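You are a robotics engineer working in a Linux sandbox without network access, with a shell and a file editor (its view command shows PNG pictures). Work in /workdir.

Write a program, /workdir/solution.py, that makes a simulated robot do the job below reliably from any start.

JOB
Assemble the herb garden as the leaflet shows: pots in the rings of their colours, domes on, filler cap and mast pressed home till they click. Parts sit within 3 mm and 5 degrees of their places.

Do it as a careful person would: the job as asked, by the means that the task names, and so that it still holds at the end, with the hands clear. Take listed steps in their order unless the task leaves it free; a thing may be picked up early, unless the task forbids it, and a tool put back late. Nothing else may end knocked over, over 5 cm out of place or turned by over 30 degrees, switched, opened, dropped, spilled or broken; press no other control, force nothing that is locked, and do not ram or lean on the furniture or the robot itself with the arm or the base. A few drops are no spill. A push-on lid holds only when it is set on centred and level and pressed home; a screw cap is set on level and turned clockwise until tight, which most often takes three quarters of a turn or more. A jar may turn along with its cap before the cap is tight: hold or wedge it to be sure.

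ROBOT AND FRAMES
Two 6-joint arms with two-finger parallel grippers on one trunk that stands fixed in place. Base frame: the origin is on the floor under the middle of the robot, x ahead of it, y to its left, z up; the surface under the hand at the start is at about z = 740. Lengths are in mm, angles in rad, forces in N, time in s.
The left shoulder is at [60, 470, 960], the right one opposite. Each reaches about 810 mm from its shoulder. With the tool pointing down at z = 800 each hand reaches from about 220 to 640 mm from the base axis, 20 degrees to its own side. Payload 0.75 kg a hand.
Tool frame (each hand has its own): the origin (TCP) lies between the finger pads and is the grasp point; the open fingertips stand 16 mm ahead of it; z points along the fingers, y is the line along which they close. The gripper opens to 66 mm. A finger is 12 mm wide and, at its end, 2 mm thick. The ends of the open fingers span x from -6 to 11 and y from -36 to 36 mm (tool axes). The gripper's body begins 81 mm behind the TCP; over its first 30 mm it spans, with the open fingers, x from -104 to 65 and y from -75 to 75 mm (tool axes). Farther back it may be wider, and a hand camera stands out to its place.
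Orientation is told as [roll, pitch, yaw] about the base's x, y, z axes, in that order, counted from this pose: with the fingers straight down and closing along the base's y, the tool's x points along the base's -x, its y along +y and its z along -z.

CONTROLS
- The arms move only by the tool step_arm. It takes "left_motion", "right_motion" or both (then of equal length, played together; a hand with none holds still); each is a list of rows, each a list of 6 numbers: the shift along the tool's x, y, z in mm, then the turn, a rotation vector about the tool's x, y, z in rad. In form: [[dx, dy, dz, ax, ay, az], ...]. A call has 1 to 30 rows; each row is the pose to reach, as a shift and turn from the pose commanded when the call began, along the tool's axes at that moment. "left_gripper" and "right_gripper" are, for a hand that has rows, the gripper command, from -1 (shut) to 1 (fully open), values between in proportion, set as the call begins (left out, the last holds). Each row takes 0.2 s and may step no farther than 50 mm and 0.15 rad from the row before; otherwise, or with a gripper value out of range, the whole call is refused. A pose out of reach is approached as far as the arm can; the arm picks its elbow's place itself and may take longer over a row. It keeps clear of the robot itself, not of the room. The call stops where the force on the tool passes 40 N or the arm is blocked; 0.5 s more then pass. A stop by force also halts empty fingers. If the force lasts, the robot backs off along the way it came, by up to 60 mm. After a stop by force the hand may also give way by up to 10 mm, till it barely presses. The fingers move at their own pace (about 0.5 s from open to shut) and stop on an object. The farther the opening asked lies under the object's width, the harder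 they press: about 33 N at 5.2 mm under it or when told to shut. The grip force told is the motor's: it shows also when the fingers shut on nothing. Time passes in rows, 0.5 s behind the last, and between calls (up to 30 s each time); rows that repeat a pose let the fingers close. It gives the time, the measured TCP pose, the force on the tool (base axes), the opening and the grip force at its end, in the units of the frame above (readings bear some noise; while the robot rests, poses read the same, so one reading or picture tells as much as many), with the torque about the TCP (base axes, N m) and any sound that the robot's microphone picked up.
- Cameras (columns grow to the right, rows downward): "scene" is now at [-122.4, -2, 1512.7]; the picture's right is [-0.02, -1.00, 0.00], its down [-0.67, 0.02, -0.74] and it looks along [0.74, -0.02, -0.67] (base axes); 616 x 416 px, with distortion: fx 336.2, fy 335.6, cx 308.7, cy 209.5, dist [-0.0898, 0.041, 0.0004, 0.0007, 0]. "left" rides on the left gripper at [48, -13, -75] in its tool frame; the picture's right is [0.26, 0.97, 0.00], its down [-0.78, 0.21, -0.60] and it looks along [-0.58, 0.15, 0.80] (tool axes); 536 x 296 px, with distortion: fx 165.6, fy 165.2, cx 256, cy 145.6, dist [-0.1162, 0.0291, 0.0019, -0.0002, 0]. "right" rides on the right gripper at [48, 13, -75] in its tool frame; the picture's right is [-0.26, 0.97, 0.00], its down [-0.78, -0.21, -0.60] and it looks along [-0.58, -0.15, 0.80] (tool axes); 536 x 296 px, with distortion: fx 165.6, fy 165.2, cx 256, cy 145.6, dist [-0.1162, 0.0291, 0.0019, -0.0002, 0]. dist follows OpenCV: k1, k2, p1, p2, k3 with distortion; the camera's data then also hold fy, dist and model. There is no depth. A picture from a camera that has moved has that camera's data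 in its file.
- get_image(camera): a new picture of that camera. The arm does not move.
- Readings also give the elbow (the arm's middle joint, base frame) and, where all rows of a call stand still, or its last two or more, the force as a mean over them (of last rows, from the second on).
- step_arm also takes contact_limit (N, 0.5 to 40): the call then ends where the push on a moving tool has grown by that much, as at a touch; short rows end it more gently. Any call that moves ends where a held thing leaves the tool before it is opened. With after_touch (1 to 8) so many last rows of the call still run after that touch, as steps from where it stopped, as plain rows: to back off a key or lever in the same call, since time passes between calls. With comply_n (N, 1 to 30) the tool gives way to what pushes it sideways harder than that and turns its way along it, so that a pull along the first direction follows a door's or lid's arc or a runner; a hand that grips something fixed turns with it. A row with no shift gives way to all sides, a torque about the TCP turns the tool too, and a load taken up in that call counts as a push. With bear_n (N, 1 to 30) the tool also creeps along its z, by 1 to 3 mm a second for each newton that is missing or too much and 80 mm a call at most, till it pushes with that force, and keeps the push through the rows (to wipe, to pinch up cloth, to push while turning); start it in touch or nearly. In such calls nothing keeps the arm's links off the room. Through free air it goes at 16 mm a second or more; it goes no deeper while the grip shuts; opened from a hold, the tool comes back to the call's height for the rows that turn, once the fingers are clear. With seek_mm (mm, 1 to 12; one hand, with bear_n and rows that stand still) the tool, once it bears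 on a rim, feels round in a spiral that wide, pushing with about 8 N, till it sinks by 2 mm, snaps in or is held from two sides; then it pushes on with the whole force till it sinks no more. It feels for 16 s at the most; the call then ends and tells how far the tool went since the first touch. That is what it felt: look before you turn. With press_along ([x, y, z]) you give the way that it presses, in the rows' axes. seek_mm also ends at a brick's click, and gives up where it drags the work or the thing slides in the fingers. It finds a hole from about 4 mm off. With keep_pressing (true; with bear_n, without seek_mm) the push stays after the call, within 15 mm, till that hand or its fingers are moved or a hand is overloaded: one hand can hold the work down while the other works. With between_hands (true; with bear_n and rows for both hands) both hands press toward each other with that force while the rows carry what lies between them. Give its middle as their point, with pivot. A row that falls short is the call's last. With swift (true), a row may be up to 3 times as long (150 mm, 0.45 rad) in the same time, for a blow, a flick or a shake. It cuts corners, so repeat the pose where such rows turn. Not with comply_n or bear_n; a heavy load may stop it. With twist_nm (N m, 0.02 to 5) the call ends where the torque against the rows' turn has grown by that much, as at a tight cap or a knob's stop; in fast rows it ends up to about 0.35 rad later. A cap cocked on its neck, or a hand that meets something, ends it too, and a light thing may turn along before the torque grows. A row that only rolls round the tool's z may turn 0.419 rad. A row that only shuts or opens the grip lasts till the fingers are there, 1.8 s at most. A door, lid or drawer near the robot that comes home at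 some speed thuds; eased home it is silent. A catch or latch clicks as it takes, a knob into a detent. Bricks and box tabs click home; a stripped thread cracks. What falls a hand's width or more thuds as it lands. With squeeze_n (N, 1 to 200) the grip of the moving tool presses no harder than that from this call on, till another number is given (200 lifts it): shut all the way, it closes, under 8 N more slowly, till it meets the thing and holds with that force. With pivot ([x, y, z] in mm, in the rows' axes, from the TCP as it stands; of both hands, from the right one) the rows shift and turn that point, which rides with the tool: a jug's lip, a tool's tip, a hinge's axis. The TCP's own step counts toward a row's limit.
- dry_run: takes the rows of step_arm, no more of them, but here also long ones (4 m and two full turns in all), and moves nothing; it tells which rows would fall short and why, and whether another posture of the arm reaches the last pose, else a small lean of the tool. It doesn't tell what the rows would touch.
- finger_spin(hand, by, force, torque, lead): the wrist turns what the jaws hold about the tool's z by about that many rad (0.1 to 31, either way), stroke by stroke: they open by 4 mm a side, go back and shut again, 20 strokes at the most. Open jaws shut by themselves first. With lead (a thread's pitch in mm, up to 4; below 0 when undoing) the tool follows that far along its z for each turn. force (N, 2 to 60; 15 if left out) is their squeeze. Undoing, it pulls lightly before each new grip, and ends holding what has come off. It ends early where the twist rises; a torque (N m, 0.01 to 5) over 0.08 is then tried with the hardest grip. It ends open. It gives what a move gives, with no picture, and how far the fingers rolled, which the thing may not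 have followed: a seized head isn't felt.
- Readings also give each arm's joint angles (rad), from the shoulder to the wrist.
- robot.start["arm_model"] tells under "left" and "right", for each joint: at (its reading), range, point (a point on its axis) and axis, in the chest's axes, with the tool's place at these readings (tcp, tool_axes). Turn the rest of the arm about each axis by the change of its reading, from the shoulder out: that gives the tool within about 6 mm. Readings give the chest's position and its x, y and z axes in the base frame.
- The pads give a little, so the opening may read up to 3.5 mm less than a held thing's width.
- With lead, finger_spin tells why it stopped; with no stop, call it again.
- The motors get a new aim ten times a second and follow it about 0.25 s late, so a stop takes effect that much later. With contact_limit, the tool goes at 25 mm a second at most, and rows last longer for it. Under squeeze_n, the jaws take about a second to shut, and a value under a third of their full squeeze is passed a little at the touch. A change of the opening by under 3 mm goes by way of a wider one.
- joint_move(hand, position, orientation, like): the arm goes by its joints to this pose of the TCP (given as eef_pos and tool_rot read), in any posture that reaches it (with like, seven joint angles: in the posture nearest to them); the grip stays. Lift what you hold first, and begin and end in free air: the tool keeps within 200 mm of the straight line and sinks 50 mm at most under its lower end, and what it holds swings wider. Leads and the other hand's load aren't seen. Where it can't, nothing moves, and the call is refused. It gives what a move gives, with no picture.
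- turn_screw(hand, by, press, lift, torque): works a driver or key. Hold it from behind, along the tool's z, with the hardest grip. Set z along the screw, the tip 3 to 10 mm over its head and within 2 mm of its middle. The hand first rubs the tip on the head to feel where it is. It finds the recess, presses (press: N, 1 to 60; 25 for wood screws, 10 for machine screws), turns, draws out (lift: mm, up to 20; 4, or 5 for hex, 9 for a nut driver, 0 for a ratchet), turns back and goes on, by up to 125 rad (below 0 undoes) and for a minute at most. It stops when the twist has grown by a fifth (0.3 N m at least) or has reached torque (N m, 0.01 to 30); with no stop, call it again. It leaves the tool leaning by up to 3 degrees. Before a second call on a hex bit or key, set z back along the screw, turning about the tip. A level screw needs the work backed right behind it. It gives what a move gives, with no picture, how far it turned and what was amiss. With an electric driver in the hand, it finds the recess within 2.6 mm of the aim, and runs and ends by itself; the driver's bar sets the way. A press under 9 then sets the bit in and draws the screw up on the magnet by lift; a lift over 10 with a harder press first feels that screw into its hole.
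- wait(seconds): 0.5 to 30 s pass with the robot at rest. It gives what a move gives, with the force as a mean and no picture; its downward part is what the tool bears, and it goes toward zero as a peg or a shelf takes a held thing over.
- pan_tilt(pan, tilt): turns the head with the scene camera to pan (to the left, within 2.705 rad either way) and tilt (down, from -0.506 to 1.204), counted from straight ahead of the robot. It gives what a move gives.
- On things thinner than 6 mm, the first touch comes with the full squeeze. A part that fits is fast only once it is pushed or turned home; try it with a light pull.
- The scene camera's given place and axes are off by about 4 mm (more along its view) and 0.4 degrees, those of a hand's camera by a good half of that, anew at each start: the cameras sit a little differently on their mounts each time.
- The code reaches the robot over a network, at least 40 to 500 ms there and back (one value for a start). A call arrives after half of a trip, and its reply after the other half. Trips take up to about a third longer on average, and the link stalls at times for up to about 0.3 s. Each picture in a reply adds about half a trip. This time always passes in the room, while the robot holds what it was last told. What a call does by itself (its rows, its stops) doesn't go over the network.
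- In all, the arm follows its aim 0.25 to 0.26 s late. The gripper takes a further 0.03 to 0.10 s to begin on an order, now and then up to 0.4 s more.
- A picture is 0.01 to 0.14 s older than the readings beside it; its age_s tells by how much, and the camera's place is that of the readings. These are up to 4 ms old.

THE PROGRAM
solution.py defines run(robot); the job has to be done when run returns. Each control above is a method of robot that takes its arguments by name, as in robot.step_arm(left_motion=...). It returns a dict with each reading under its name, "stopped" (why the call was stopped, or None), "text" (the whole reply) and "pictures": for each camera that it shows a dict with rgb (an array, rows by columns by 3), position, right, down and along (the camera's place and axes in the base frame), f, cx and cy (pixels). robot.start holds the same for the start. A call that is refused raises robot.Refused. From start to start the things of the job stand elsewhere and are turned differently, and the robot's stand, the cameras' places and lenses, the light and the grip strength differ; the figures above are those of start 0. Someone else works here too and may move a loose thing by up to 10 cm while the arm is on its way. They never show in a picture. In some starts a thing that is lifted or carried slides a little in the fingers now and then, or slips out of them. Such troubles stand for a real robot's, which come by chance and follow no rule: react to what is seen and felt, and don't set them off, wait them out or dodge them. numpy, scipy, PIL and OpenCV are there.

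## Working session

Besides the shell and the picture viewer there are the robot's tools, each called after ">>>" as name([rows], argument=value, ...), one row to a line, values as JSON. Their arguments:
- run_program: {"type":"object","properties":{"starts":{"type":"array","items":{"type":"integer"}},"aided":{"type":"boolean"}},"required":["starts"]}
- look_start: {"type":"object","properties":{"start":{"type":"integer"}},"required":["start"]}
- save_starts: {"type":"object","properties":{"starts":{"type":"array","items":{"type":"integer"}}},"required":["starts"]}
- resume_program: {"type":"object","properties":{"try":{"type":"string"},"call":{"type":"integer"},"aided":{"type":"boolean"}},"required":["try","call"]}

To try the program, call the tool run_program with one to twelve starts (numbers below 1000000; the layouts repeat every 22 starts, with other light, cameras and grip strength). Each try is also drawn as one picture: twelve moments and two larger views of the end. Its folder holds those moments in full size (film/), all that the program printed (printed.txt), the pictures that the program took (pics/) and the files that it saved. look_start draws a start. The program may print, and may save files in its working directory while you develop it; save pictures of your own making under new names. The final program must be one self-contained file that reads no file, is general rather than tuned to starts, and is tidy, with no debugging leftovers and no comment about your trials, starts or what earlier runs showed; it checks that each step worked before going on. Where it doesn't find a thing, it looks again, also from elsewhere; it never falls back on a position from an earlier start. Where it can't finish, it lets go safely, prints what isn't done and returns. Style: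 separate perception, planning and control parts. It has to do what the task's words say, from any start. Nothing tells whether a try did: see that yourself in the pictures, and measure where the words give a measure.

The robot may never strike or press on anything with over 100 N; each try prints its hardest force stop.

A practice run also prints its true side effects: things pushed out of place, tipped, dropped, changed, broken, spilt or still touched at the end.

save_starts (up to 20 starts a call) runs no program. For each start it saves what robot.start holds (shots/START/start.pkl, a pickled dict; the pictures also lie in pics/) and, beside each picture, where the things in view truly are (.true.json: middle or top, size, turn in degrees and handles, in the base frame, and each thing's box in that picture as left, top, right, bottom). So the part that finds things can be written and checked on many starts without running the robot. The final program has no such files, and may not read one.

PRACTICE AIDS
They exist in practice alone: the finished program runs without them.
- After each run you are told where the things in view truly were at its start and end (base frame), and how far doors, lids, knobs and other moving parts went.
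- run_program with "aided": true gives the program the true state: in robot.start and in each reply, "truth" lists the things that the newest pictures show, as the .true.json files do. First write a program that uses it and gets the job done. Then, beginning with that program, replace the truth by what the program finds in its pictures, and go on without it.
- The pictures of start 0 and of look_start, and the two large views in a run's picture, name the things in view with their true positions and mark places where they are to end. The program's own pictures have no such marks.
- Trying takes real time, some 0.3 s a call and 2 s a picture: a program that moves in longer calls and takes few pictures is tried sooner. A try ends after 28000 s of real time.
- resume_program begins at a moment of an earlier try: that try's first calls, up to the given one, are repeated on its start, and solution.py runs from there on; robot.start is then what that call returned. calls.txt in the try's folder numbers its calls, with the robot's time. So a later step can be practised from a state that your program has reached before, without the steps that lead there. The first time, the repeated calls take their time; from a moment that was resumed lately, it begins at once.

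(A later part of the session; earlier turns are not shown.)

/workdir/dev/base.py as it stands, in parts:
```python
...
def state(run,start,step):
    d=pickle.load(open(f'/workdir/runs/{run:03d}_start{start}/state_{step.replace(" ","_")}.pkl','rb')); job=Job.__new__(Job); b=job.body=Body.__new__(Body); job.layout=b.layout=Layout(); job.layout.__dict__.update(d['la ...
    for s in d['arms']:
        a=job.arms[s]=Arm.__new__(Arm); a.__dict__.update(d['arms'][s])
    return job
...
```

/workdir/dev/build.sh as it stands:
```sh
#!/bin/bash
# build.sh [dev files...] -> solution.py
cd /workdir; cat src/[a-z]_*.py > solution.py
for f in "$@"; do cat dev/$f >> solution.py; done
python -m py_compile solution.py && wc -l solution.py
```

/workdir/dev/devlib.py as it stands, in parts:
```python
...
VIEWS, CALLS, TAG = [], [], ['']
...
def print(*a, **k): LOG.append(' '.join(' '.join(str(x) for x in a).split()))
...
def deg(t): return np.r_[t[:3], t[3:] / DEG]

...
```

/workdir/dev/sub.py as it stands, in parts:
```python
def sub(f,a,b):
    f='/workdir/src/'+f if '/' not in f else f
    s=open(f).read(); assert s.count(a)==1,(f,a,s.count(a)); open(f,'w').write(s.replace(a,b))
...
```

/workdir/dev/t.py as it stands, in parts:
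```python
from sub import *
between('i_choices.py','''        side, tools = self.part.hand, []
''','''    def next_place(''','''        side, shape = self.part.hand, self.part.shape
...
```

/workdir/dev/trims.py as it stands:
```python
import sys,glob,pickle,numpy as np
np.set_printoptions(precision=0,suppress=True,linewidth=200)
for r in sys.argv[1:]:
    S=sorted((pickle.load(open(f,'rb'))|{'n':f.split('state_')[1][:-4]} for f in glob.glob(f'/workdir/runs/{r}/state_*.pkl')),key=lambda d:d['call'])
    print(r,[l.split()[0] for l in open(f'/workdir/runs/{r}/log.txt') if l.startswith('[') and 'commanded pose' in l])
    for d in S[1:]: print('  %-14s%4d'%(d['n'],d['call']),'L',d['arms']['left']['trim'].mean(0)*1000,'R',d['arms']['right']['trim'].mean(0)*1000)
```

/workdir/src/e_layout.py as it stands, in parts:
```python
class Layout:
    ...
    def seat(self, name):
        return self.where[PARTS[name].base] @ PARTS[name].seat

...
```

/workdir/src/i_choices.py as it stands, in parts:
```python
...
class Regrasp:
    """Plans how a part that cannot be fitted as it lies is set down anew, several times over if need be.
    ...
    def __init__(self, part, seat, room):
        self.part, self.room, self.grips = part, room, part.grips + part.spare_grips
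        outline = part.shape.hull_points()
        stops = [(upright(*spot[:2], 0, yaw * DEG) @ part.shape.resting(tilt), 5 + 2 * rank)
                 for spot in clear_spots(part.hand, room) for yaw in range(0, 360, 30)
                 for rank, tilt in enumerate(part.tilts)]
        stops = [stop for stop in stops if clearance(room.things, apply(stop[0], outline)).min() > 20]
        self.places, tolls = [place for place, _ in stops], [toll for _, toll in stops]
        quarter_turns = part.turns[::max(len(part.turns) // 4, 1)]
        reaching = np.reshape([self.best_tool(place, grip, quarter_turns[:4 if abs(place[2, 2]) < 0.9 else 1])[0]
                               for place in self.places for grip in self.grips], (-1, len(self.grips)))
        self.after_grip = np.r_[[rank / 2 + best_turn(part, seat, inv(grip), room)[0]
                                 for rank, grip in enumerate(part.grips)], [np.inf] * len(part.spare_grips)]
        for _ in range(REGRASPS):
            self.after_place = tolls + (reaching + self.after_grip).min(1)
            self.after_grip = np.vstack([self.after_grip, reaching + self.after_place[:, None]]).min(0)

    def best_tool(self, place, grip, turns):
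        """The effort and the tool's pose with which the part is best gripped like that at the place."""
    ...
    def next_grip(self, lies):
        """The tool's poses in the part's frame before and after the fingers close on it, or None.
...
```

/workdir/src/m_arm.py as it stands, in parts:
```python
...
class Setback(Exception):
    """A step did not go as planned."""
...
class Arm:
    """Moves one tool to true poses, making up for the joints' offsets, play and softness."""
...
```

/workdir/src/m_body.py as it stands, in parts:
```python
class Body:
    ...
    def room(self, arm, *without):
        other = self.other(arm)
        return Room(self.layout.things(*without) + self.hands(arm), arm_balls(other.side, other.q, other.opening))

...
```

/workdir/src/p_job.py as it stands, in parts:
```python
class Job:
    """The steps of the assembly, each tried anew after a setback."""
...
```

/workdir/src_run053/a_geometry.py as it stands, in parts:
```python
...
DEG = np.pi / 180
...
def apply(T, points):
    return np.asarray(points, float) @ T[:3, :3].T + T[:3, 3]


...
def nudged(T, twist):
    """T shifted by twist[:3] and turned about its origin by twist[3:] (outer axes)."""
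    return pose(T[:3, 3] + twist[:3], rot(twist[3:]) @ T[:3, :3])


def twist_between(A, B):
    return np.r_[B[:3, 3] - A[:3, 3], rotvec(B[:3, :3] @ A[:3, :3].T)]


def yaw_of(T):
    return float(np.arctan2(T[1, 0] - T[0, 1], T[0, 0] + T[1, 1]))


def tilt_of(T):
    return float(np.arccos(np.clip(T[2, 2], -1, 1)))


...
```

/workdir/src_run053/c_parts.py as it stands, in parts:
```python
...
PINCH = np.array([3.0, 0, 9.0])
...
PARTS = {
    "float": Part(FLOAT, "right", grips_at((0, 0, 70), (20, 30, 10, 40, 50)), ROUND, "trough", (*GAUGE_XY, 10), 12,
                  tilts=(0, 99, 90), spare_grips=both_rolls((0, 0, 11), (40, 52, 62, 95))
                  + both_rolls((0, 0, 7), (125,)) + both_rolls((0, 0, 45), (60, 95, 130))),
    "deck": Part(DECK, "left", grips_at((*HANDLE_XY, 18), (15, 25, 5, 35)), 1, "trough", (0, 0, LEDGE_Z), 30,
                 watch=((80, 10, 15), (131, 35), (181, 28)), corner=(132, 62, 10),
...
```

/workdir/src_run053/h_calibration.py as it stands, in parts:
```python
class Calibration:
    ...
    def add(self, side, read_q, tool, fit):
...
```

>>> run_program(starts=[1123,1070,382,380,519,516,521,369], aided=true)

```text
start 1123: the program ran to its end; ended at 957 s after 624 calls; force stops 0; side effects: none; picture: runs/054_start1123/film.png
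truly, at the start (base frame, mm): herb trough middle [578.0, -9.0, 776.0], turned -82.0 degrees; float gauge middle [429.0, -175.0, 781.0], turned -70.0 degrees; pot deck middle [418.0, 308.0, 755.0], turned -95.0 degrees; basil pot middle [369.0, -361.0, 777.0], turned -88.0 degrees; seedling dome middle [455.0, -408.0, 761.0], turned -126.0 degrees; thyme pot middle [561.0, -229.0, 777.0], turned -110.0 degrees; seedling dome middle [692.0, -324.0, 761.0], turned -63.0 degrees; sage pot middle [477.0, -305.0, 777.0], turned -96.0 degrees; seedling dome middle [548.0, -461.0, 761.0], turned -74.0 degrees; grow lamp middle [574.0, 283.0, 755.0], turned -84.0 degrees; filler cap middle [608.0, -333.0, 748.0], turned -74.0 degrees; lamp mast middle [672.0, -215.0, 863.0], turned -88.0 degrees
truly, at the end (base frame, mm): herb trough middle [377.0, 0.0, 776.0], turned -90.0 degrees; float gauge middle [388.0, -103.0, 791.0], turned -109.0 degrees; pot deck middle [358.0, 1.0, 817.0], turned -90.0 degrees; basil pot middle [372.0, 93.0, 799.0], turned -122.0 degrees; seedling dome middle [373.0, -40.0, 834.0], turned -75.0 degrees; thyme pot middle [372.0, 26.0, 799.0], turned -95.0 degrees; seedling dome middle [371.0, 26.0, 834.0], turned -17.0 degrees; sage pot middle [373.0, -40.0, 799.0], turned -52.0 degrees; seedling dome middle [371.0, 93.0, 834.0], turned -45.0 degrees; grow lamp middle [406.0, 0.0, 976.0], turned -90.0 degrees; filler cap middle [331.0, -104.0, 817.0], turned -15.0 degrees; lamp mast middle [446.0, 1.0, 877.0], turned 0.0 degrees
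The herb garden is assembled.

start 1070: the program ran to its end; ended at 741 s after 518 calls; force stops 0; side effects: none; picture: runs/054_start1070/film.png
truly, at the start (base frame, mm): herb trough middle [542.0, -12.0, 776.0], turned -101.0 degrees; float gauge middle [425.0, -214.0, 781.0], turned -66.0 degrees; pot deck middle [539.0, 337.0, 755.0], turned -93.0 degrees; basil pot middle [386.0, -418.0, 777.0], turned -68.0 degrees; seedling dome middle [491.0, -440.0, 761.0], turned -91.0 degrees; thyme pot middle [541.0, -230.0, 777.0], turned -78.0 degrees; seedling dome middle [645.0, -335.0, 761.0], turned -81.0 degrees; sage pot middle [343.0, -225.0, 777.0], turned -71.0 degrees; seedling dome middle [636.0, -404.0, 761.0], turned -92.0 degrees; grow lamp middle [737.0, 289.0, 755.0], turned -58.0 degrees; filler cap middle [464.0, -292.0, 748.0], turned -83.0 degrees; lamp mast middle [628.0, -253.0, 863.0], turned -85.0 degrees; mast holder middle [628.0, -253.0, 760.0], turned -85.0 degrees
truly, at the end (base frame, mm): herb trough middle [384.0, -11.0, 776.0], turned -108.0 degrees; float gauge middle [363.0, -114.0, 791.0], turned -39.0 degrees; pot deck middle [366.0, -6.0, 817.0], turned -108.0 degrees; basil pot middle [407.0, 77.0, 799.0], turned 50.0 degrees; seedling dome middle [406.0, 77.0, 834.0], turned 12.0 degrees; thyme pot middle [386.0, 14.0, 799.0], turned -51.0 degrees; seedling dome middle [366.0, -49.0, 834.0], turned -68.0 degrees; sage pot middle [366.0, -49.0, 799.0], turned -59.0 degrees; seedling dome middle [386.0, 14.0, 834.0], turned -65.0 degrees; grow lamp middle [412.0, -20.0, 976.0], turned -107.0 degrees; filler cap middle [307.0, -96.0, 817.0], turned -55.0 degrees; lamp mast middle [450.0,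 -32.0, 877.0], turned -17.0 degrees; mast holder middle [627.0, -254.0, 760.0], turned -86.0 degrees
The herb garden is assembled.

start 382: the program ran to its end; ended at 706 s after 481 calls; force stops 0; side effects: none; picture: runs/054_start382/film.png
truly, at the start (base frame, mm): herb trough middle [558.0, -15.0, 776.0], turned -90.0 degrees; float gauge middle [339.0, -120.0, 781.0], turned -52.0 degrees; pot deck middle [447.0, 306.0, 755.0], turned -110.0 degrees; basil pot middle [377.0, -350.0, 777.0], turned -108.0 degrees; seedling dome middle [487.0, -435.0, 761.0], turned -83.0 degrees; thyme pot middle [543.0, -229.0, 777.0], turned -118.0 degrees; seedling dome middle [647.0, -339.0, 761.0], turned -103.0 degrees; sage pot middle [332.0, -198.0, 777.0], turned -93.0 degrees; seedling dome middle [635.0, -424.0, 761.0], turned -70.0 degrees; grow lamp middle [681.0, 274.0, 755.0], turned -60.0 degrees; filler cap middle [427.0, -250.0, 748.0], turned -66.0 degrees; lamp mast middle [642.0, -244.0, 863.0], turned -92.0 degrees; mast holder middle [642.0, -244.0, 760.0], turned -92.0 degrees
truly, at the end (base frame, mm): herb trough middle [381.0, -13.0, 776.0], turned -102.0 degrees; float gauge middle [371.0, -117.0, 791.0], turned -78.0 degrees; pot deck middle [363.0, -9.0, 817.0], turned -102.0 degrees; basil pot middle [396.0, 78.0, 799.0], turned -136.0 degrees; seedling dome middle [396.0, 77.0, 834.0], turned 24.0 degrees; thyme pot middle [383.0, 13.0, 799.0], turned -68.0 degrees; seedling dome middle [383.0, 13.0, 834.0], turned -55.0 degrees; sage pot middle [369.0, -51.0, 799.0], turned -113.0 degrees; seedling dome middle [368.0, -51.0, 834.0], turned -22.0 degrees; grow lamp middle [410.0, -19.0, 976.0], turned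 -103.0 degrees; filler cap middle [314.0, -104.0, 817.0], turned -34.0 degrees; lamp mast middle [448.0, -28.0, 877.0], turned -13.0 degrees
The herb garden is assembled.

start 380: the program ran to its end; ended at 659 s after 439 calls; force stops 0; side effects: none; picture: runs/054_start380/film.png
truly, at the start (base frame, mm): herb trough middle [506.0, -43.0, 776.0], turned -97.0 degrees; float gauge middle [521.0, -230.0, 781.0], turned -79.0 degrees; pot deck middle [405.0, 277.0, 755.0], turned -57.0 degrees; basil pot middle [401.0, -430.0, 777.0], turned -68.0 degrees; seedling dome middle [510.0, -444.0, 761.0], turned -105.0 degrees; thyme pot middle [591.0, -267.0, 777.0], turned -84.0 degrees; seedling dome middle [614.0, -348.0, 761.0], turned -104.0 degrees; sage pot middle [483.0, -300.0, 777.0], turned -86.0 degrees; seedling dome middle [697.0, -449.0, 761.0], turned -68.0 degrees; grow lamp middle [612.0, 315.0, 755.0], turned -96.0 degrees; filler cap middle [535.0, -365.0, 748.0], turned -86.0 degrees; lamp mast middle [686.0, -256.0, 863.0], turned -83.0 degrees
truly, at the end (base frame, mm): herb trough middle [379.0, -20.0, 776.0], turned -101.0 degrees; float gauge middle [369.0, -124.0, 791.0], turned -45.0 degrees; pot deck middle [361.0, -16.0, 817.0], turned -101.0 degrees; basil pot middle [393.0, 72.0, 799.0], turned 26.0 degrees; seedling dome middle [378.0, 6.0, 834.0], turned -41.0 degrees; thyme pot middle [379.0, 7.0, 799.0], turned -48.0 degrees; seedling dome middle [365.0, -58.0, 834.0], turned -62.0 degrees; sage pot middle [366.0, -58.0, 799.0], turned -54.0 degrees; seedling dome middle [391.0, 71.0, 834.0], turned -4.0 degrees; grow lamp middle [408.0, -26.0, 976.0], turned -102.0 degrees; filler cap middle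 [313.0, -112.0, 817.0], turned -67.0 degrees; lamp mast middle [447.0, -34.0, 877.0], turned -12.0 degrees
The herb garden is assembled.

start 519: the program ran to its end; ended at 784 s after 415 calls; force stops 0; side effects: none; picture: runs/054_start519/film.png
truly, at the start (base frame, mm): herb trough middle [507.0, -27.0, 776.0], turned -120.0 degrees; float gauge middle [454.0, -234.0, 781.0], turned -95.0 degrees; pot deck middle [443.0, 314.0, 755.0], turned -83.0 degrees; basil pot middle [346.0, -282.0, 777.0], turned -124.0 degrees; seedling dome middle [448.0, -476.0, 761.0], turned -103.0 degrees; thyme pot middle [528.0, -243.0, 777.0], turned -100.0 degrees; seedling dome middle [714.0, -361.0, 761.0], turned -110.0 degrees; sage pot middle [442.0, -306.0, 777.0], turned -59.0 degrees; seedling dome middle [551.0, -428.0, 761.0], turned -122.0 degrees; grow lamp middle [628.0, 347.0, 755.0], turned -72.0 degrees; filler cap middle [457.0, -390.0, 748.0], turned -83.0 degrees; lamp mast middle [628.0, -261.0, 863.0], turned -95.0 degrees; mast holder middle [628.0, -261.0, 760.0], turned -95.0 degrees
truly, at the end (base frame, mm): herb trough middle [378.0, -26.0, 776.0], turned -113.0 degrees; float gauge middle [348.0, -126.0, 791.0], turned -73.0 degrees; pot deck middle [362.0, -19.0, 817.0], turned -113.0 degrees; basil pot middle [411.0, 61.0, 799.0], turned -47.0 degrees; seedling dome middle [410.0, 61.0, 834.0], turned -111.0 degrees; thyme pot middle [384.0, 0.0, 799.0], turned -78.0 degrees; seedling dome middle [359.0, -61.0, 834.0], turned -104.0 degrees; sage pot middle [359.0, -61.0, 799.0], turned -43.0 degrees; seedling dome middle [383.0, 0.0, 834.0], turned -70.0 degrees; grow lamp middle [405.0, -38.0, 976.0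], turned -113.0 degrees; filler cap middle [295.0, -103.0, 817.0], turned -47.0 degrees; lamp mast middle [441.0, -54.0, 877.0], turned -23.0 degrees; mast holder middle [628.0, -261.0, 760.0], turned -95.0 degrees
The herb garden is assembled.

start 516: the program ran to its end; ended at 776 s after 492 calls; force stops 0; side effects: none; picture: runs/054_start516/film.png
truly, at the start (base frame, mm): herb trough middle [590.0, -9.0, 776.0], turned -100.0 degrees; float gauge middle [354.0, -183.0, 781.0], turned -127.0 degrees; pot deck middle [477.0, 318.0, 755.0], turned -89.0 degrees; basil pot middle [406.0, -414.0, 777.0], turned -70.0 degrees; seedling dome middle [547.0, -451.0, 761.0], turned -116.0 degrees; thyme pot middle [552.0, -273.0, 777.0], turned -72.0 degrees; seedling dome middle [635.0, -325.0, 761.0], turned -98.0 degrees; sage pot middle [461.0, -327.0, 777.0], turned -96.0 degrees; seedling dome middle [730.0, -373.0, 761.0], turned -95.0 degrees; grow lamp middle [645.0, 340.0, 755.0], turned -88.0 degrees; filler cap middle [527.0, -360.0, 748.0], turned -91.0 degrees; lamp mast middle [663.0, -224.0, 863.0], turned -110.0 degrees; mast holder middle [663.0, -224.0, 760.0], turned -110.0 degrees
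truly, at the end (base frame, mm): herb trough middle [379.0, -12.0, 776.0], turned -108.0 degrees; float gauge middle [357.0, -115.0, 791.0], turned -137.0 degrees; pot deck middle [362.0, -7.0, 817.0], turned -108.0 degrees; basil pot middle [404.0, 76.0, 799.0], turned -89.0 degrees; seedling dome middle [402.0, 76.0, 834.0], turned -89.0 degrees; thyme pot middle [383.0, 13.0, 799.0], turned -16.0 degrees; seedling dome middle [382.0, 13.0, 834.0], turned -56.0 degrees; sage pot middle [363.0, -50.0, 799.0], turned -54.0 degrees; seedling dome middle [362.0, -50.0, 834.0], turned -23.0 degrees; grow lamp middle [407.0, -21.0, 976.0], turned -108.0 degrees; filler cap middle [303.0, -97.0, 817.0], turned -49.0 degrees; lamp mast middle [445.0, -34.0, 877.0], turned -18.0 degrees
The herb garden is assembled.

start 521: the program ran to its end; ended at 916 s after 512 calls; force stops 0; side effects: none; picture: runs/054_start521/film.png
truly, at the start (base frame, mm): herb trough middle [540.0, -7.0, 776.0], turned -84.0 degrees; float gauge middle [443.0, -237.0, 781.0], turned -130.0 degrees; pot deck middle [516.0, 340.0, 755.0], turned -84.0 degrees; basil pot middle [357.0, -402.0, 777.0], turned -99.0 degrees; seedling dome middle [493.0, -436.0, 761.0], turned -114.0 degrees; thyme pot middle [522.0, -215.0, 777.0], turned -79.0 degrees; seedling dome middle [636.0, -348.0, 761.0], turned -54.0 degrees; sage pot middle [356.0, -209.0, 777.0], turned -109.0 degrees; seedling dome middle [660.0, -463.0, 761.0], turned -93.0 degrees; grow lamp middle [758.0, 276.0, 755.0], turned -111.0 degrees; filler cap middle [542.0, -306.0, 748.0], turned -87.0 degrees; lamp mast middle [628.0, -238.0, 863.0], turned -74.0 degrees; mast holder middle [628.0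, -238.0, 760.0], turned -74.0 degrees
truly, at the end (base frame, mm): herb trough middle [376.0, -5.0, 776.0], turned -90.0 degrees; float gauge middle [387.0, -109.0, 791.0], turned -131.0 degrees; pot deck middle [357.0, -5.0, 817.0], turned -90.0 degrees; basil pot middle [372.0, 86.0, 799.0], turned 21.0 degrees; seedling dome middle [370.0, 20.0, 834.0], turned -38.0 degrees; thyme pot middle [371.0, 20.0, 799.0], turned -45.0 degrees; seedling dome middle [371.0, 86.0, 834.0], turned -10.0 degrees; sage pot middle [371.0, -46.0, 799.0], turned -91.0 degrees; seedling dome middle [371.0, -47.0, 834.0], turned -41.0 degrees; grow lamp middle [406.0, -5.0, 976.0], turned -90.0 degrees; filler cap middle [328.0, -109.0, 817.0], turned -26.0 degrees; lamp mast middle [446.0, -5.0, 877.0], turned 0.0 degrees
lamp, attempt 1: the fingers did not close on the lamp
The herb garden is assembled.

start 369: the program ran to its end; ended at 908 s after 450 calls; force stops 0; side effects: none; picture: runs/054_start369/film.png
truly, at the start (base frame, mm): herb trough middle [506.0, 4.0, 776.0], turned -90.0 degrees; float gauge middle [362.0, -212.0, 781.0], turned -89.0 degrees; pot deck middle [467.0, 296.0, 755.0], turned -93.0 degrees; basil pot middle [380.0, -336.0, 777.0], turned -99.0 degrees; seedling dome middle [474.0, -432.0, 761.0], turned -85.0 degrees; thyme pot middle [540.0, -218.0, 777.0], turned -86.0 degrees; seedling dome middle [642.0, -322.0, 761.0], turned -100.0 degrees; sage pot middle [482.0, -321.0, 777.0], turned -103.0 degrees; seedling dome middle [558.0, -443.0, 761.0], turned -101.0 degrees; grow lamp middle [671.0, 281.0, 755.0], turned -100.0 degrees; filler cap middle [432.0, -247.0, 748.0], turned -120.0 degrees; lamp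 mast middle [625.0, -200.0, 863.0], turned -97.0 degrees; mast holder middle [625.0, -200.0, 760.0], turned -97.0 degrees
truly, at the end (base frame, mm): herb trough middle [377.0, -9.0, 776.0], turned -101.0 degrees; float gauge middle [368.0, -113.0, 791.0], turned -70.0 degrees; pot deck middle [360.0, -6.0, 817.0], turned -101.0 degrees; basil pot middle [391.0, 81.0, 799.0], turned 11.0 degrees; seedling dome middle [378.0, 16.0, 834.0], turned -20.0 degrees; thyme pot middle [379.0, 17.0, 799.0], turned -51.0 degrees; seedling dome middle [365.0, -48.0, 834.0], turned -60.0 degrees; sage pot middle [366.0, -48.0, 799.0], turned -68.0 degrees; seedling dome middle [391.0, 81.0, 834.0], turned -69.0 degrees; grow lamp middle [407.0, -15.0, 976.0], turned -102.0 degrees; filler cap middle [312.0, -102.0, 817.0], turned -101.0 degrees; lamp mast middle [446.0, -23.0, 877.0], turned -12.0 degrees
The herb garden is assembled.
```

```bash
cd /workdir/dev; cp -r ../src ../src_run054; awk '/== lamp/{f=1} f' ../runs/054_start521/log.txt | cut -c1-230 | head -20; grep -E "^==|INSERT" ../runs/054_start1123/log.txt | tr '\n' ';' | cut -c1-1500; echo; for s in 1123 1070 382 380 519 516 521 369; do echo $s $(grep -c "INSERT mast" ../runs/054_start$s/log.txt) $(grep -c "INSERT lamp" ../runs/054_start$s/log.txt) $(grep -c "INSERT deck" ../runs/054_start$s/log.txt) $(grep -c "INSERT .* dome" ../runs/054_start$s/log.txt) $(grep -c "INSERT cap" ../runs/054_start$s/log.txt); done; python ends.py 53 54 2>&1 | tail -20
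```

```text
== lamp: call 382, t=690
v172 close_in lamp [-0.29 0.73 0.77 0.06 0.19 0.01] lean 55 lamp 0.89/159 | lamp 0.88/169 | lamp 0.84/116
v173 holds lamp opening 23.4 tilt 1.1 slip [0.01 0.32 0.02] 0.0 lamp 0.84/105
v174 holds lamp opening 23.4 tilt 1.8 slip [-0.05 0.08 0.08] 0.1 lamp 0.84/106
v175 holds lamp opening 23.4 tilt 2.7 slip [ 0.01 -0.02 -0.03] 0.0 lamp 0.84/106
v176 holds lamp opening 23.4 tilt 3.6 slip [ 0.03 -0.03 -0.03] 0.0 lamp 0.86/108
v177 holds lamp opening 23.4 tilt 3.6 slip [-0.01 -0.01 0.01] 0.0 lamp 0.85/107
put down [('lamp', '(319 291 756) tilt 90')] lean 36
v182 close_in lamp [ 0.18 -0.72 -0.33 -0.14 -0. -0.05] lean 44 lamp 0.37/83 | lamp 0.32/62 | lamp 0.32/46 | lamp 0.31/42 | lamp 0.30/41
lamp, attempt 1: the fingers did not close on the lamp
SETBACK
== lamp1: call 420, t=755
v183 search ['trough', 'holder', 'lamp'] missing []
v184 search ['lamp'] missing []
inspected lamp [291.84 304.66 755. ] (325 286 740) tilt 0 TRUE [([291.0, 302.0, 755.0], 0)]
v188 close_in lamp [ 1.18 1.19 0.78 0.16 -0.25 0.1 ] lean 42 lamp 0.82/167 | lamp 0.84/144 | lamp 0.77/124 | lamp 0.80/145
v189 holds lamp opening 41.3 tilt 0.7 slip [-0.38 -0.16 -0.17] 0.4 lamp 0.65/67 | lamp 0.63/65 | lamp 0.63/66
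v190 holds lamp opening 41.3 tilt 0.4 slip [ 0.08 -0.05 0.21] 0.2 lamp 0.76/97 | lamp 0.74/95 | lamp 0.74/94
v191 off [-2.35 -0.06 48.61] rot [-0.84 -0.03 -0.26] F [0.2, -0.1, -0.9] trough 0.65/35 | mast 0.97/22 | lamp 0.90/161 TRUE [-2. -1. 49.] tilt 1
v192 off [-1.73 -1.2 47.99] rot [-0.66 -0.1 0.13] F [0.0, 0.6, -0.7] trough 0.81/193 | mast 0.95/130 | lamp 0.76/152 | lamp 0.76/152 TRUE [-2. -1. 47.] tilt 0
== calibration: call 2, t=4;== float: call 30, t=67;INSERT float True;== drawing: call 56, t=104;== deck: call 85, t=152;INSERT deck False;INSERT deck False;INSERT deck False;INSERT deck False;INSERT deck False;INSERT deck True;== cap: call 213, t=330;INSERT cap True;== pressing cap: call 243, t=380;== green pot: call 261, t=411;INSERT green pot True;== yellow pot: call 304, t=470;INSERT yellow pot True;== purple pot: call 349, t=529;INSERT purple pot True;== green dome: call 382, t=576;INSERT green dome False;INSERT green dome True;== yellow dome: call 443, t=663;INSERT yellow dome True;== purple dome: call 469, t=710;INSERT purple dome True;== mast: call 500, t=759;INSERT mast True;== pressing mast: call 549, t=838;== lamp: call 561, t=863;INSERT lamp True;== pressing lamp: call 608, t=932;

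1123 1 1 6 4 1
1070 4 1 1 3 1
382 1 1 1 3 1
380 1 1 1 3 1
519 1 1 1 3 1
516 1 1 1 3 1
521 2 3 1 3 1
369 1 1 1 3 1
[{'name': 'herb trough', 'centre': [373.0, -25.0, 776.0], 'size': [280.0, 177.0, 72.0], 'yaw': -108.0, 'tilt': 0, 'foot_top_z': [740.0, 812.0]}, {'name': 'float gauge', 'centre': [351.0, -127.0, 791.0], 'size': [30.0, 30.0, 82.0], 'yaw': -81.0, 'tilt': 0, 'foot_top_z': [750.0, 832.0]}]
53_start1035 deck(1.0,-0.5) gp(-0.2,0.3) gd(-0.2,-0.7) yp(-1.2,0.3) yd(-0.2,-0.7) pp(-0.2,-0.7) pd(-1.2,-0.7) cap(1.0,-0.5) float(-1.0,0.5) mast(0.0,0.5)
53_start1036 deck(1.0,-0.7) gp(-0.1,0.3) gd(1.0,-0.4) yp(-0.4,-1.0) yd(-0.4,-1.0) pp(-0.1,-0.2) pd(0.1,-1.2) cap(1.1,-0.7) float(-0.2,0.3) mast(-0.4,-0.1)
53_start1070 deck(-1.4,0.2) gp(-1.9,2.6) gd(-1.6,1.6) yp(-1.2,1.1) yd(-1.2,1.1) pp(-2.0,1.3) pd(-0.8,0.6) cap(-0.9,1.1) float(-0.2,-0.9) mast(-0.4,-0.2)
53_start1090 deck(-0.7,-0.3) gp(-1.8,0.8) gd(-1.4,-0.1) yp(-2.4,0.3) yd(-1.5,0.7) pp(-1.2,0.6) pd(-0.8,-0.3) cap(-0.7,0.2) float(0.2,-1.0) mast(-0.2,-0.0)
53_start1114 deck(-0.1,-0.5) gp(-1.0,-0.3) gd(0.3,-0.9) yp(-0.5,-0.8) yd(-0.2,-1.7) pp(-0.4,-0.3) pd(-0.1,-1.3) cap(0.6,-0.5) mast(-0.4,-0.2)
Traceback (most recent call last):
  File "/workdir/dev/ends.py", line 23, in <module>
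    for c in RING_XY: rel[c+' d-p']=rel[c+' dome']-rel[c+' pot']
                                    ~~~^^^^^^^^^^^
KeyError: 'green dome'
```

```bash
cd /workdir/dev; cat > e_stop.py <<'E'
_carry = Job.carry_over
STOPPED = set(); RNG = np.random.default_rng(1)
def carry_over(self, arm):
    if arm.cargo in ('float', 'deck', 'green pot', 'yellow dome', 'mast', 'lamp') and arm.cargo not in STOPPED:
        STOPPED.add(arm.cargo)
        for a in self.arms.values():
            a.command = nudged(a.command, np.r_[RNG.normal(size=3) * 3, RNG.normal(size=3) * 0.02]); a.adrift = True
        raise Setback('test stop')
    return _carry(self, arm)
Job.carry_over = carry_over
_anchor = Arm.anchor
def anchor(self, goal):
    a = self.tool; t = CALLS[-1]['out'].get('time_s') if CALLS else 0; _anchor(self, goal); print('ANCHOR', self.side, self.cargo, deg(twist_between(a, self.tool)), t, CALLS[-1]['out'].get('time_s'))
Arm.anchor = anchor
E
echo "RESUME = None" > cfg.py; ./build.sh devlib.py cfg.py e_stop.py; sed -i "s/    for c in RING_XY: rel\[c+' d-p'\]=rel\[c+' dome'\]-rel\[c+' pot'\]/    for c in RING_XY:\n        if c+' dome' in rel and c+' pot' in rel: rel[c+' d-p']=rel[c+' dome']-rel[c+' pot']/" ends.py; cat ends.py
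```

```text
2550 solution.py
from base import *
import os
cache='/workdir/dev/ends.pkl'; C=pickle.load(open(cache,'rb')) if os.path.exists(cache) else {}
for r in sys.argv[1:]:
    for d in sorted(glob.glob('/workdir/runs/%03d_*'%int(r))):
        if d not in C and os.path.exists(d+'/log.pkl'):
            L=pickle.load(open(d+'/log.pkl','rb')); C[d]=[v['truth'] for v in L['views'] if v['hand']=='scene'][-1]
pickle.dump(C,open(cache,'wb'))
print(list(C.values())[0][:2])
R={}
for d,t in C.items():
    if int(d.split('/')[-1][:3]) not in map(int,sys.argv[1:]): continue
    W=tposes(t); 
    if 'trough' not in W: continue
    rel={}
    for n,T in W.items():
        p=apply(inv(W['trough']),T[:3,3])
        if 'dome' in n: n=min(RING_XY,key=lambda c:abs(RING_XY[c][0]-p[0]))+' dome'
        if n in PARTS:
            S=np.eye(4); m=n
            while m!='trough': S=PARTS[m].seat@S; m=PARTS[m].base
            rel[n]=(p-S[:3,3])[:2]
    for c in RING_XY:
        if c+' dome' in rel and c+' pot' in rel: rel[c+' d-p']=rel[c+' dome']-rel[c+' pot']
    for n,v in rel.items(): R.setdefault(n,[]).append(v)
    print(d[-12:],' '.join('%s(%.1f,%.1f)'%(n[0]+n.split()[-1][0] if ' ' in n else n,*rel[n]) for n in ['deck','green pot','green dome','yellow pot','yellow dome','purple pot','purple dome','cap','float','mast'] if n in rel))
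for n,v in R.items(): v=np.array(v); print(n,v.mean(0),v.std(0),'max %.1f'%np.linalg.norm(v-v.mean(0),axis=1).max())
```

>>> run_program(starts=[411,412,413], aided=true)

```text
start 411: the program ran to its end; ended at 902 s after 668 calls; force stops 0; side effects: none; picture: runs/055_start411/film.png
truly, at the start (base frame, mm): herb trough middle [540.0, -7.0, 776.0], turned -84.0 degrees; float gauge middle [443.0, -237.0, 781.0], turned -130.0 degrees; pot deck middle [516.0, 340.0, 755.0], turned -84.0 degrees; basil pot middle [357.0, -402.0, 777.0], turned -99.0 degrees; seedling dome middle [493.0, -436.0, 761.0], turned -114.0 degrees; thyme pot middle [522.0, -215.0, 777.0], turned -79.0 degrees; seedling dome middle [636.0, -348.0, 761.0], turned -54.0 degrees; sage pot middle [356.0, -209.0, 777.0], turned -109.0 degrees; seedling dome middle [660.0, -463.0, 761.0], turned -93.0 degrees; grow lamp middle [758.0, 276.0, 755.0], turned -111.0 degrees; filler cap middle [542.0, -306.0, 748.0], turned -87.0 degrees; lamp mast middle [628.0, -238.0, 863.0], turned -74.0 degrees
truly, at the end (base frame, mm): herb trough middle [375.0, -4.0, 776.0], turned -91.0 degrees; float gauge middle [385.0, -108.0, 791.0], turned -133.0 degrees; pot deck middle [357.0, -3.0, 817.0], turned -91.0 degrees; basil pot middle [373.0, 88.0, 799.0], turned 20.0 degrees; seedling dome middle [371.0, -44.0, 834.0], turned -54.0 degrees; thyme pot middle [372.0, 22.0, 799.0], turned -66.0 degrees; seedling dome middle [372.0, 22.0, 834.0], turned -14.0 degrees; sage pot middle [371.0, -44.0, 799.0], turned -94.0 degrees; seedling dome middle [373.0, 87.0, 834.0], turned -34.0 degrees; grow lamp middle [405.0, -5.0, 976.0], turned -91.0 degrees; filler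 cap middle [328.0, -107.0, 817.0], turned -27.0 degrees; lamp mast middle [445.0, -5.0, 877.0], turned -1.0 degrees
float, attempt 1: test stop
deck, attempt 1: test stop
green pot, attempt 1: test stop
yellow dome, attempt 1: the yellow dome is not where it was
yellow dome, attempt 2: test stop
mast, attempt 1: test stop
lamp, attempt 1: the fingers did not close on the lamp
lamp, attempt 2: test stop
The herb garden is assembled.

start 412: the program ran to its end; ended at 873 s after 481 calls; force stops 0; side effects: none; picture: runs/055_start412/film.png
truly, at the start (base frame, mm): herb trough middle [500.0, -11.0, 776.0], turned -101.0 degrees; float gauge middle [353.0, -207.0, 781.0], turned -107.0 degrees; pot deck middle [479.0, 327.0, 755.0], turned -98.0 degrees; basil pot middle [376.0, -367.0, 777.0], turned -96.0 degrees; seedling dome middle [547.0, -474.0, 761.0], turned -71.0 degrees; thyme pot middle [551.0, -256.0, 777.0], turned -88.0 degrees; seedling dome middle [635.0, -345.0, 761.0], turned -83.0 degrees; sage pot middle [476.0, -343.0, 777.0], turned -85.0 degrees; seedling dome middle [710.0, -443.0, 761.0], turned -106.0 degrees; grow lamp middle [652.0, 304.0, 755.0], turned -81.0 degrees; filler cap middle [561.0, -377.0, 748.0], turned -99.0 degrees; lamp mast middle [635.0, -251.0, 863.0], turned -81.0 degrees; mast holder middle [635.0, -251.0, 760.0], turned -81.0 degrees
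truly, at the end (base frame, mm): herb trough middle [380.0, -19.0, 776.0], turned -108.0 degrees; float gauge middle [358.0, -121.0, 791.0], turned -108.0 degrees; pot deck middle [362.0, -14.0, 817.0], turned -108.0 degrees; basil pot middle [403.0, 69.0, 799.0], turned -134.0 degrees; seedling dome middle [402.0, 69.0, 834.0], turned 15.0 degrees; thyme pot middle [383.0, 7.0, 799.0], turned -75.0 degrees; seedling dome middle [382.0, 6.0, 834.0], turned -41.0 degrees; sage pot middle [362.0, -57.0, 799.0], turned -46.0 degrees; seedling dome middle [361.0, -57.0, 834.0], turned -49.0 degrees; grow lamp middle [409.0, -28.0, 976.0], turned -108.0 degrees; filler cap middle [303.0, -104.0, 817.0], turned -57.0 degrees; lamp mast middle [446.0, -40.0, 877.0], turned -18.0 degrees
float, attempt 1: test stop
deck, attempt 1: test stop
green pot, attempt 1: test stop
yellow dome, attempt 1: test stop
mast, attempt 1: test stop
lamp, attempt 1: test stop
The herb garden is assembled.

start 413: the program ran to its end; ended at 739 s after 512 calls; force stops 0; side effects: none; picture: runs/055_start413/film.png
truly, at the start (base frame, mm): herb trough middle [506.0, 4.0, 776.0], turned -90.0 degrees; float gauge middle [362.0, -212.0, 781.0], turned -89.0 degrees; pot deck middle [467.0, 296.0, 755.0], turned -93.0 degrees; basil pot middle [380.0, -336.0, 777.0], turned -99.0 degrees; seedling dome middle [474.0, -432.0, 761.0], turned -85.0 degrees; thyme pot middle [540.0, -218.0, 777.0], turned -86.0 degrees; seedling dome middle [642.0, -322.0, 761.0], turned -100.0 degrees; sage pot middle [482.0, -321.0, 777.0], turned -103.0 degrees; seedling dome middle [558.0, -443.0, 761.0], turned -101.0 degrees; grow lamp middle [671.0, 281.0, 755.0], turned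 -100.0 degrees; filler cap middle [432.0, -247.0, 748.0], turned -120.0 degrees; lamp mast middle [625.0, -200.0, 863.0], turned -97.0 degrees; mast holder middle [625.0, -200.0, 760.0], turned -97.0 degrees
truly, at the end (base frame, mm): herb trough middle [377.0, -8.0, 776.0], turned -101.0 degrees; float gauge middle [368.0, -112.0, 791.0], turned -99.0 degrees; pot deck middle [359.0, -5.0, 817.0], turned -101.0 degrees; basil pot middle [390.0, 82.0, 799.0], turned 8.0 degrees; seedling dome middle [363.0, -47.0, 834.0], turned -36.0 degrees; thyme pot middle [377.0, 18.0, 799.0], turned -52.0 degrees; seedling dome middle [389.0, 81.0, 834.0], turned -51.0 degrees; sage pot middle [364.0, -48.0, 799.0], turned -68.0 degrees; seedling dome middle [376.0, 18.0, 834.0], turned -38.0 degrees; grow lamp middle [407.0, -14.0, 976.0], turned -101.0 degrees; filler cap middle [311.0, -101.0, 817.0], turned -98.0 degrees; lamp mast middle [445.0, -21.0, 877.0], turned -11.0 degrees
float, attempt 1: test stop
deck, attempt 1: test stop
green pot, attempt 1: test stop
yellow dome, attempt 1: test stop
mast, attempt 1: test stop
lamp, attempt 1: test stop
The herb garden is assembled.
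```

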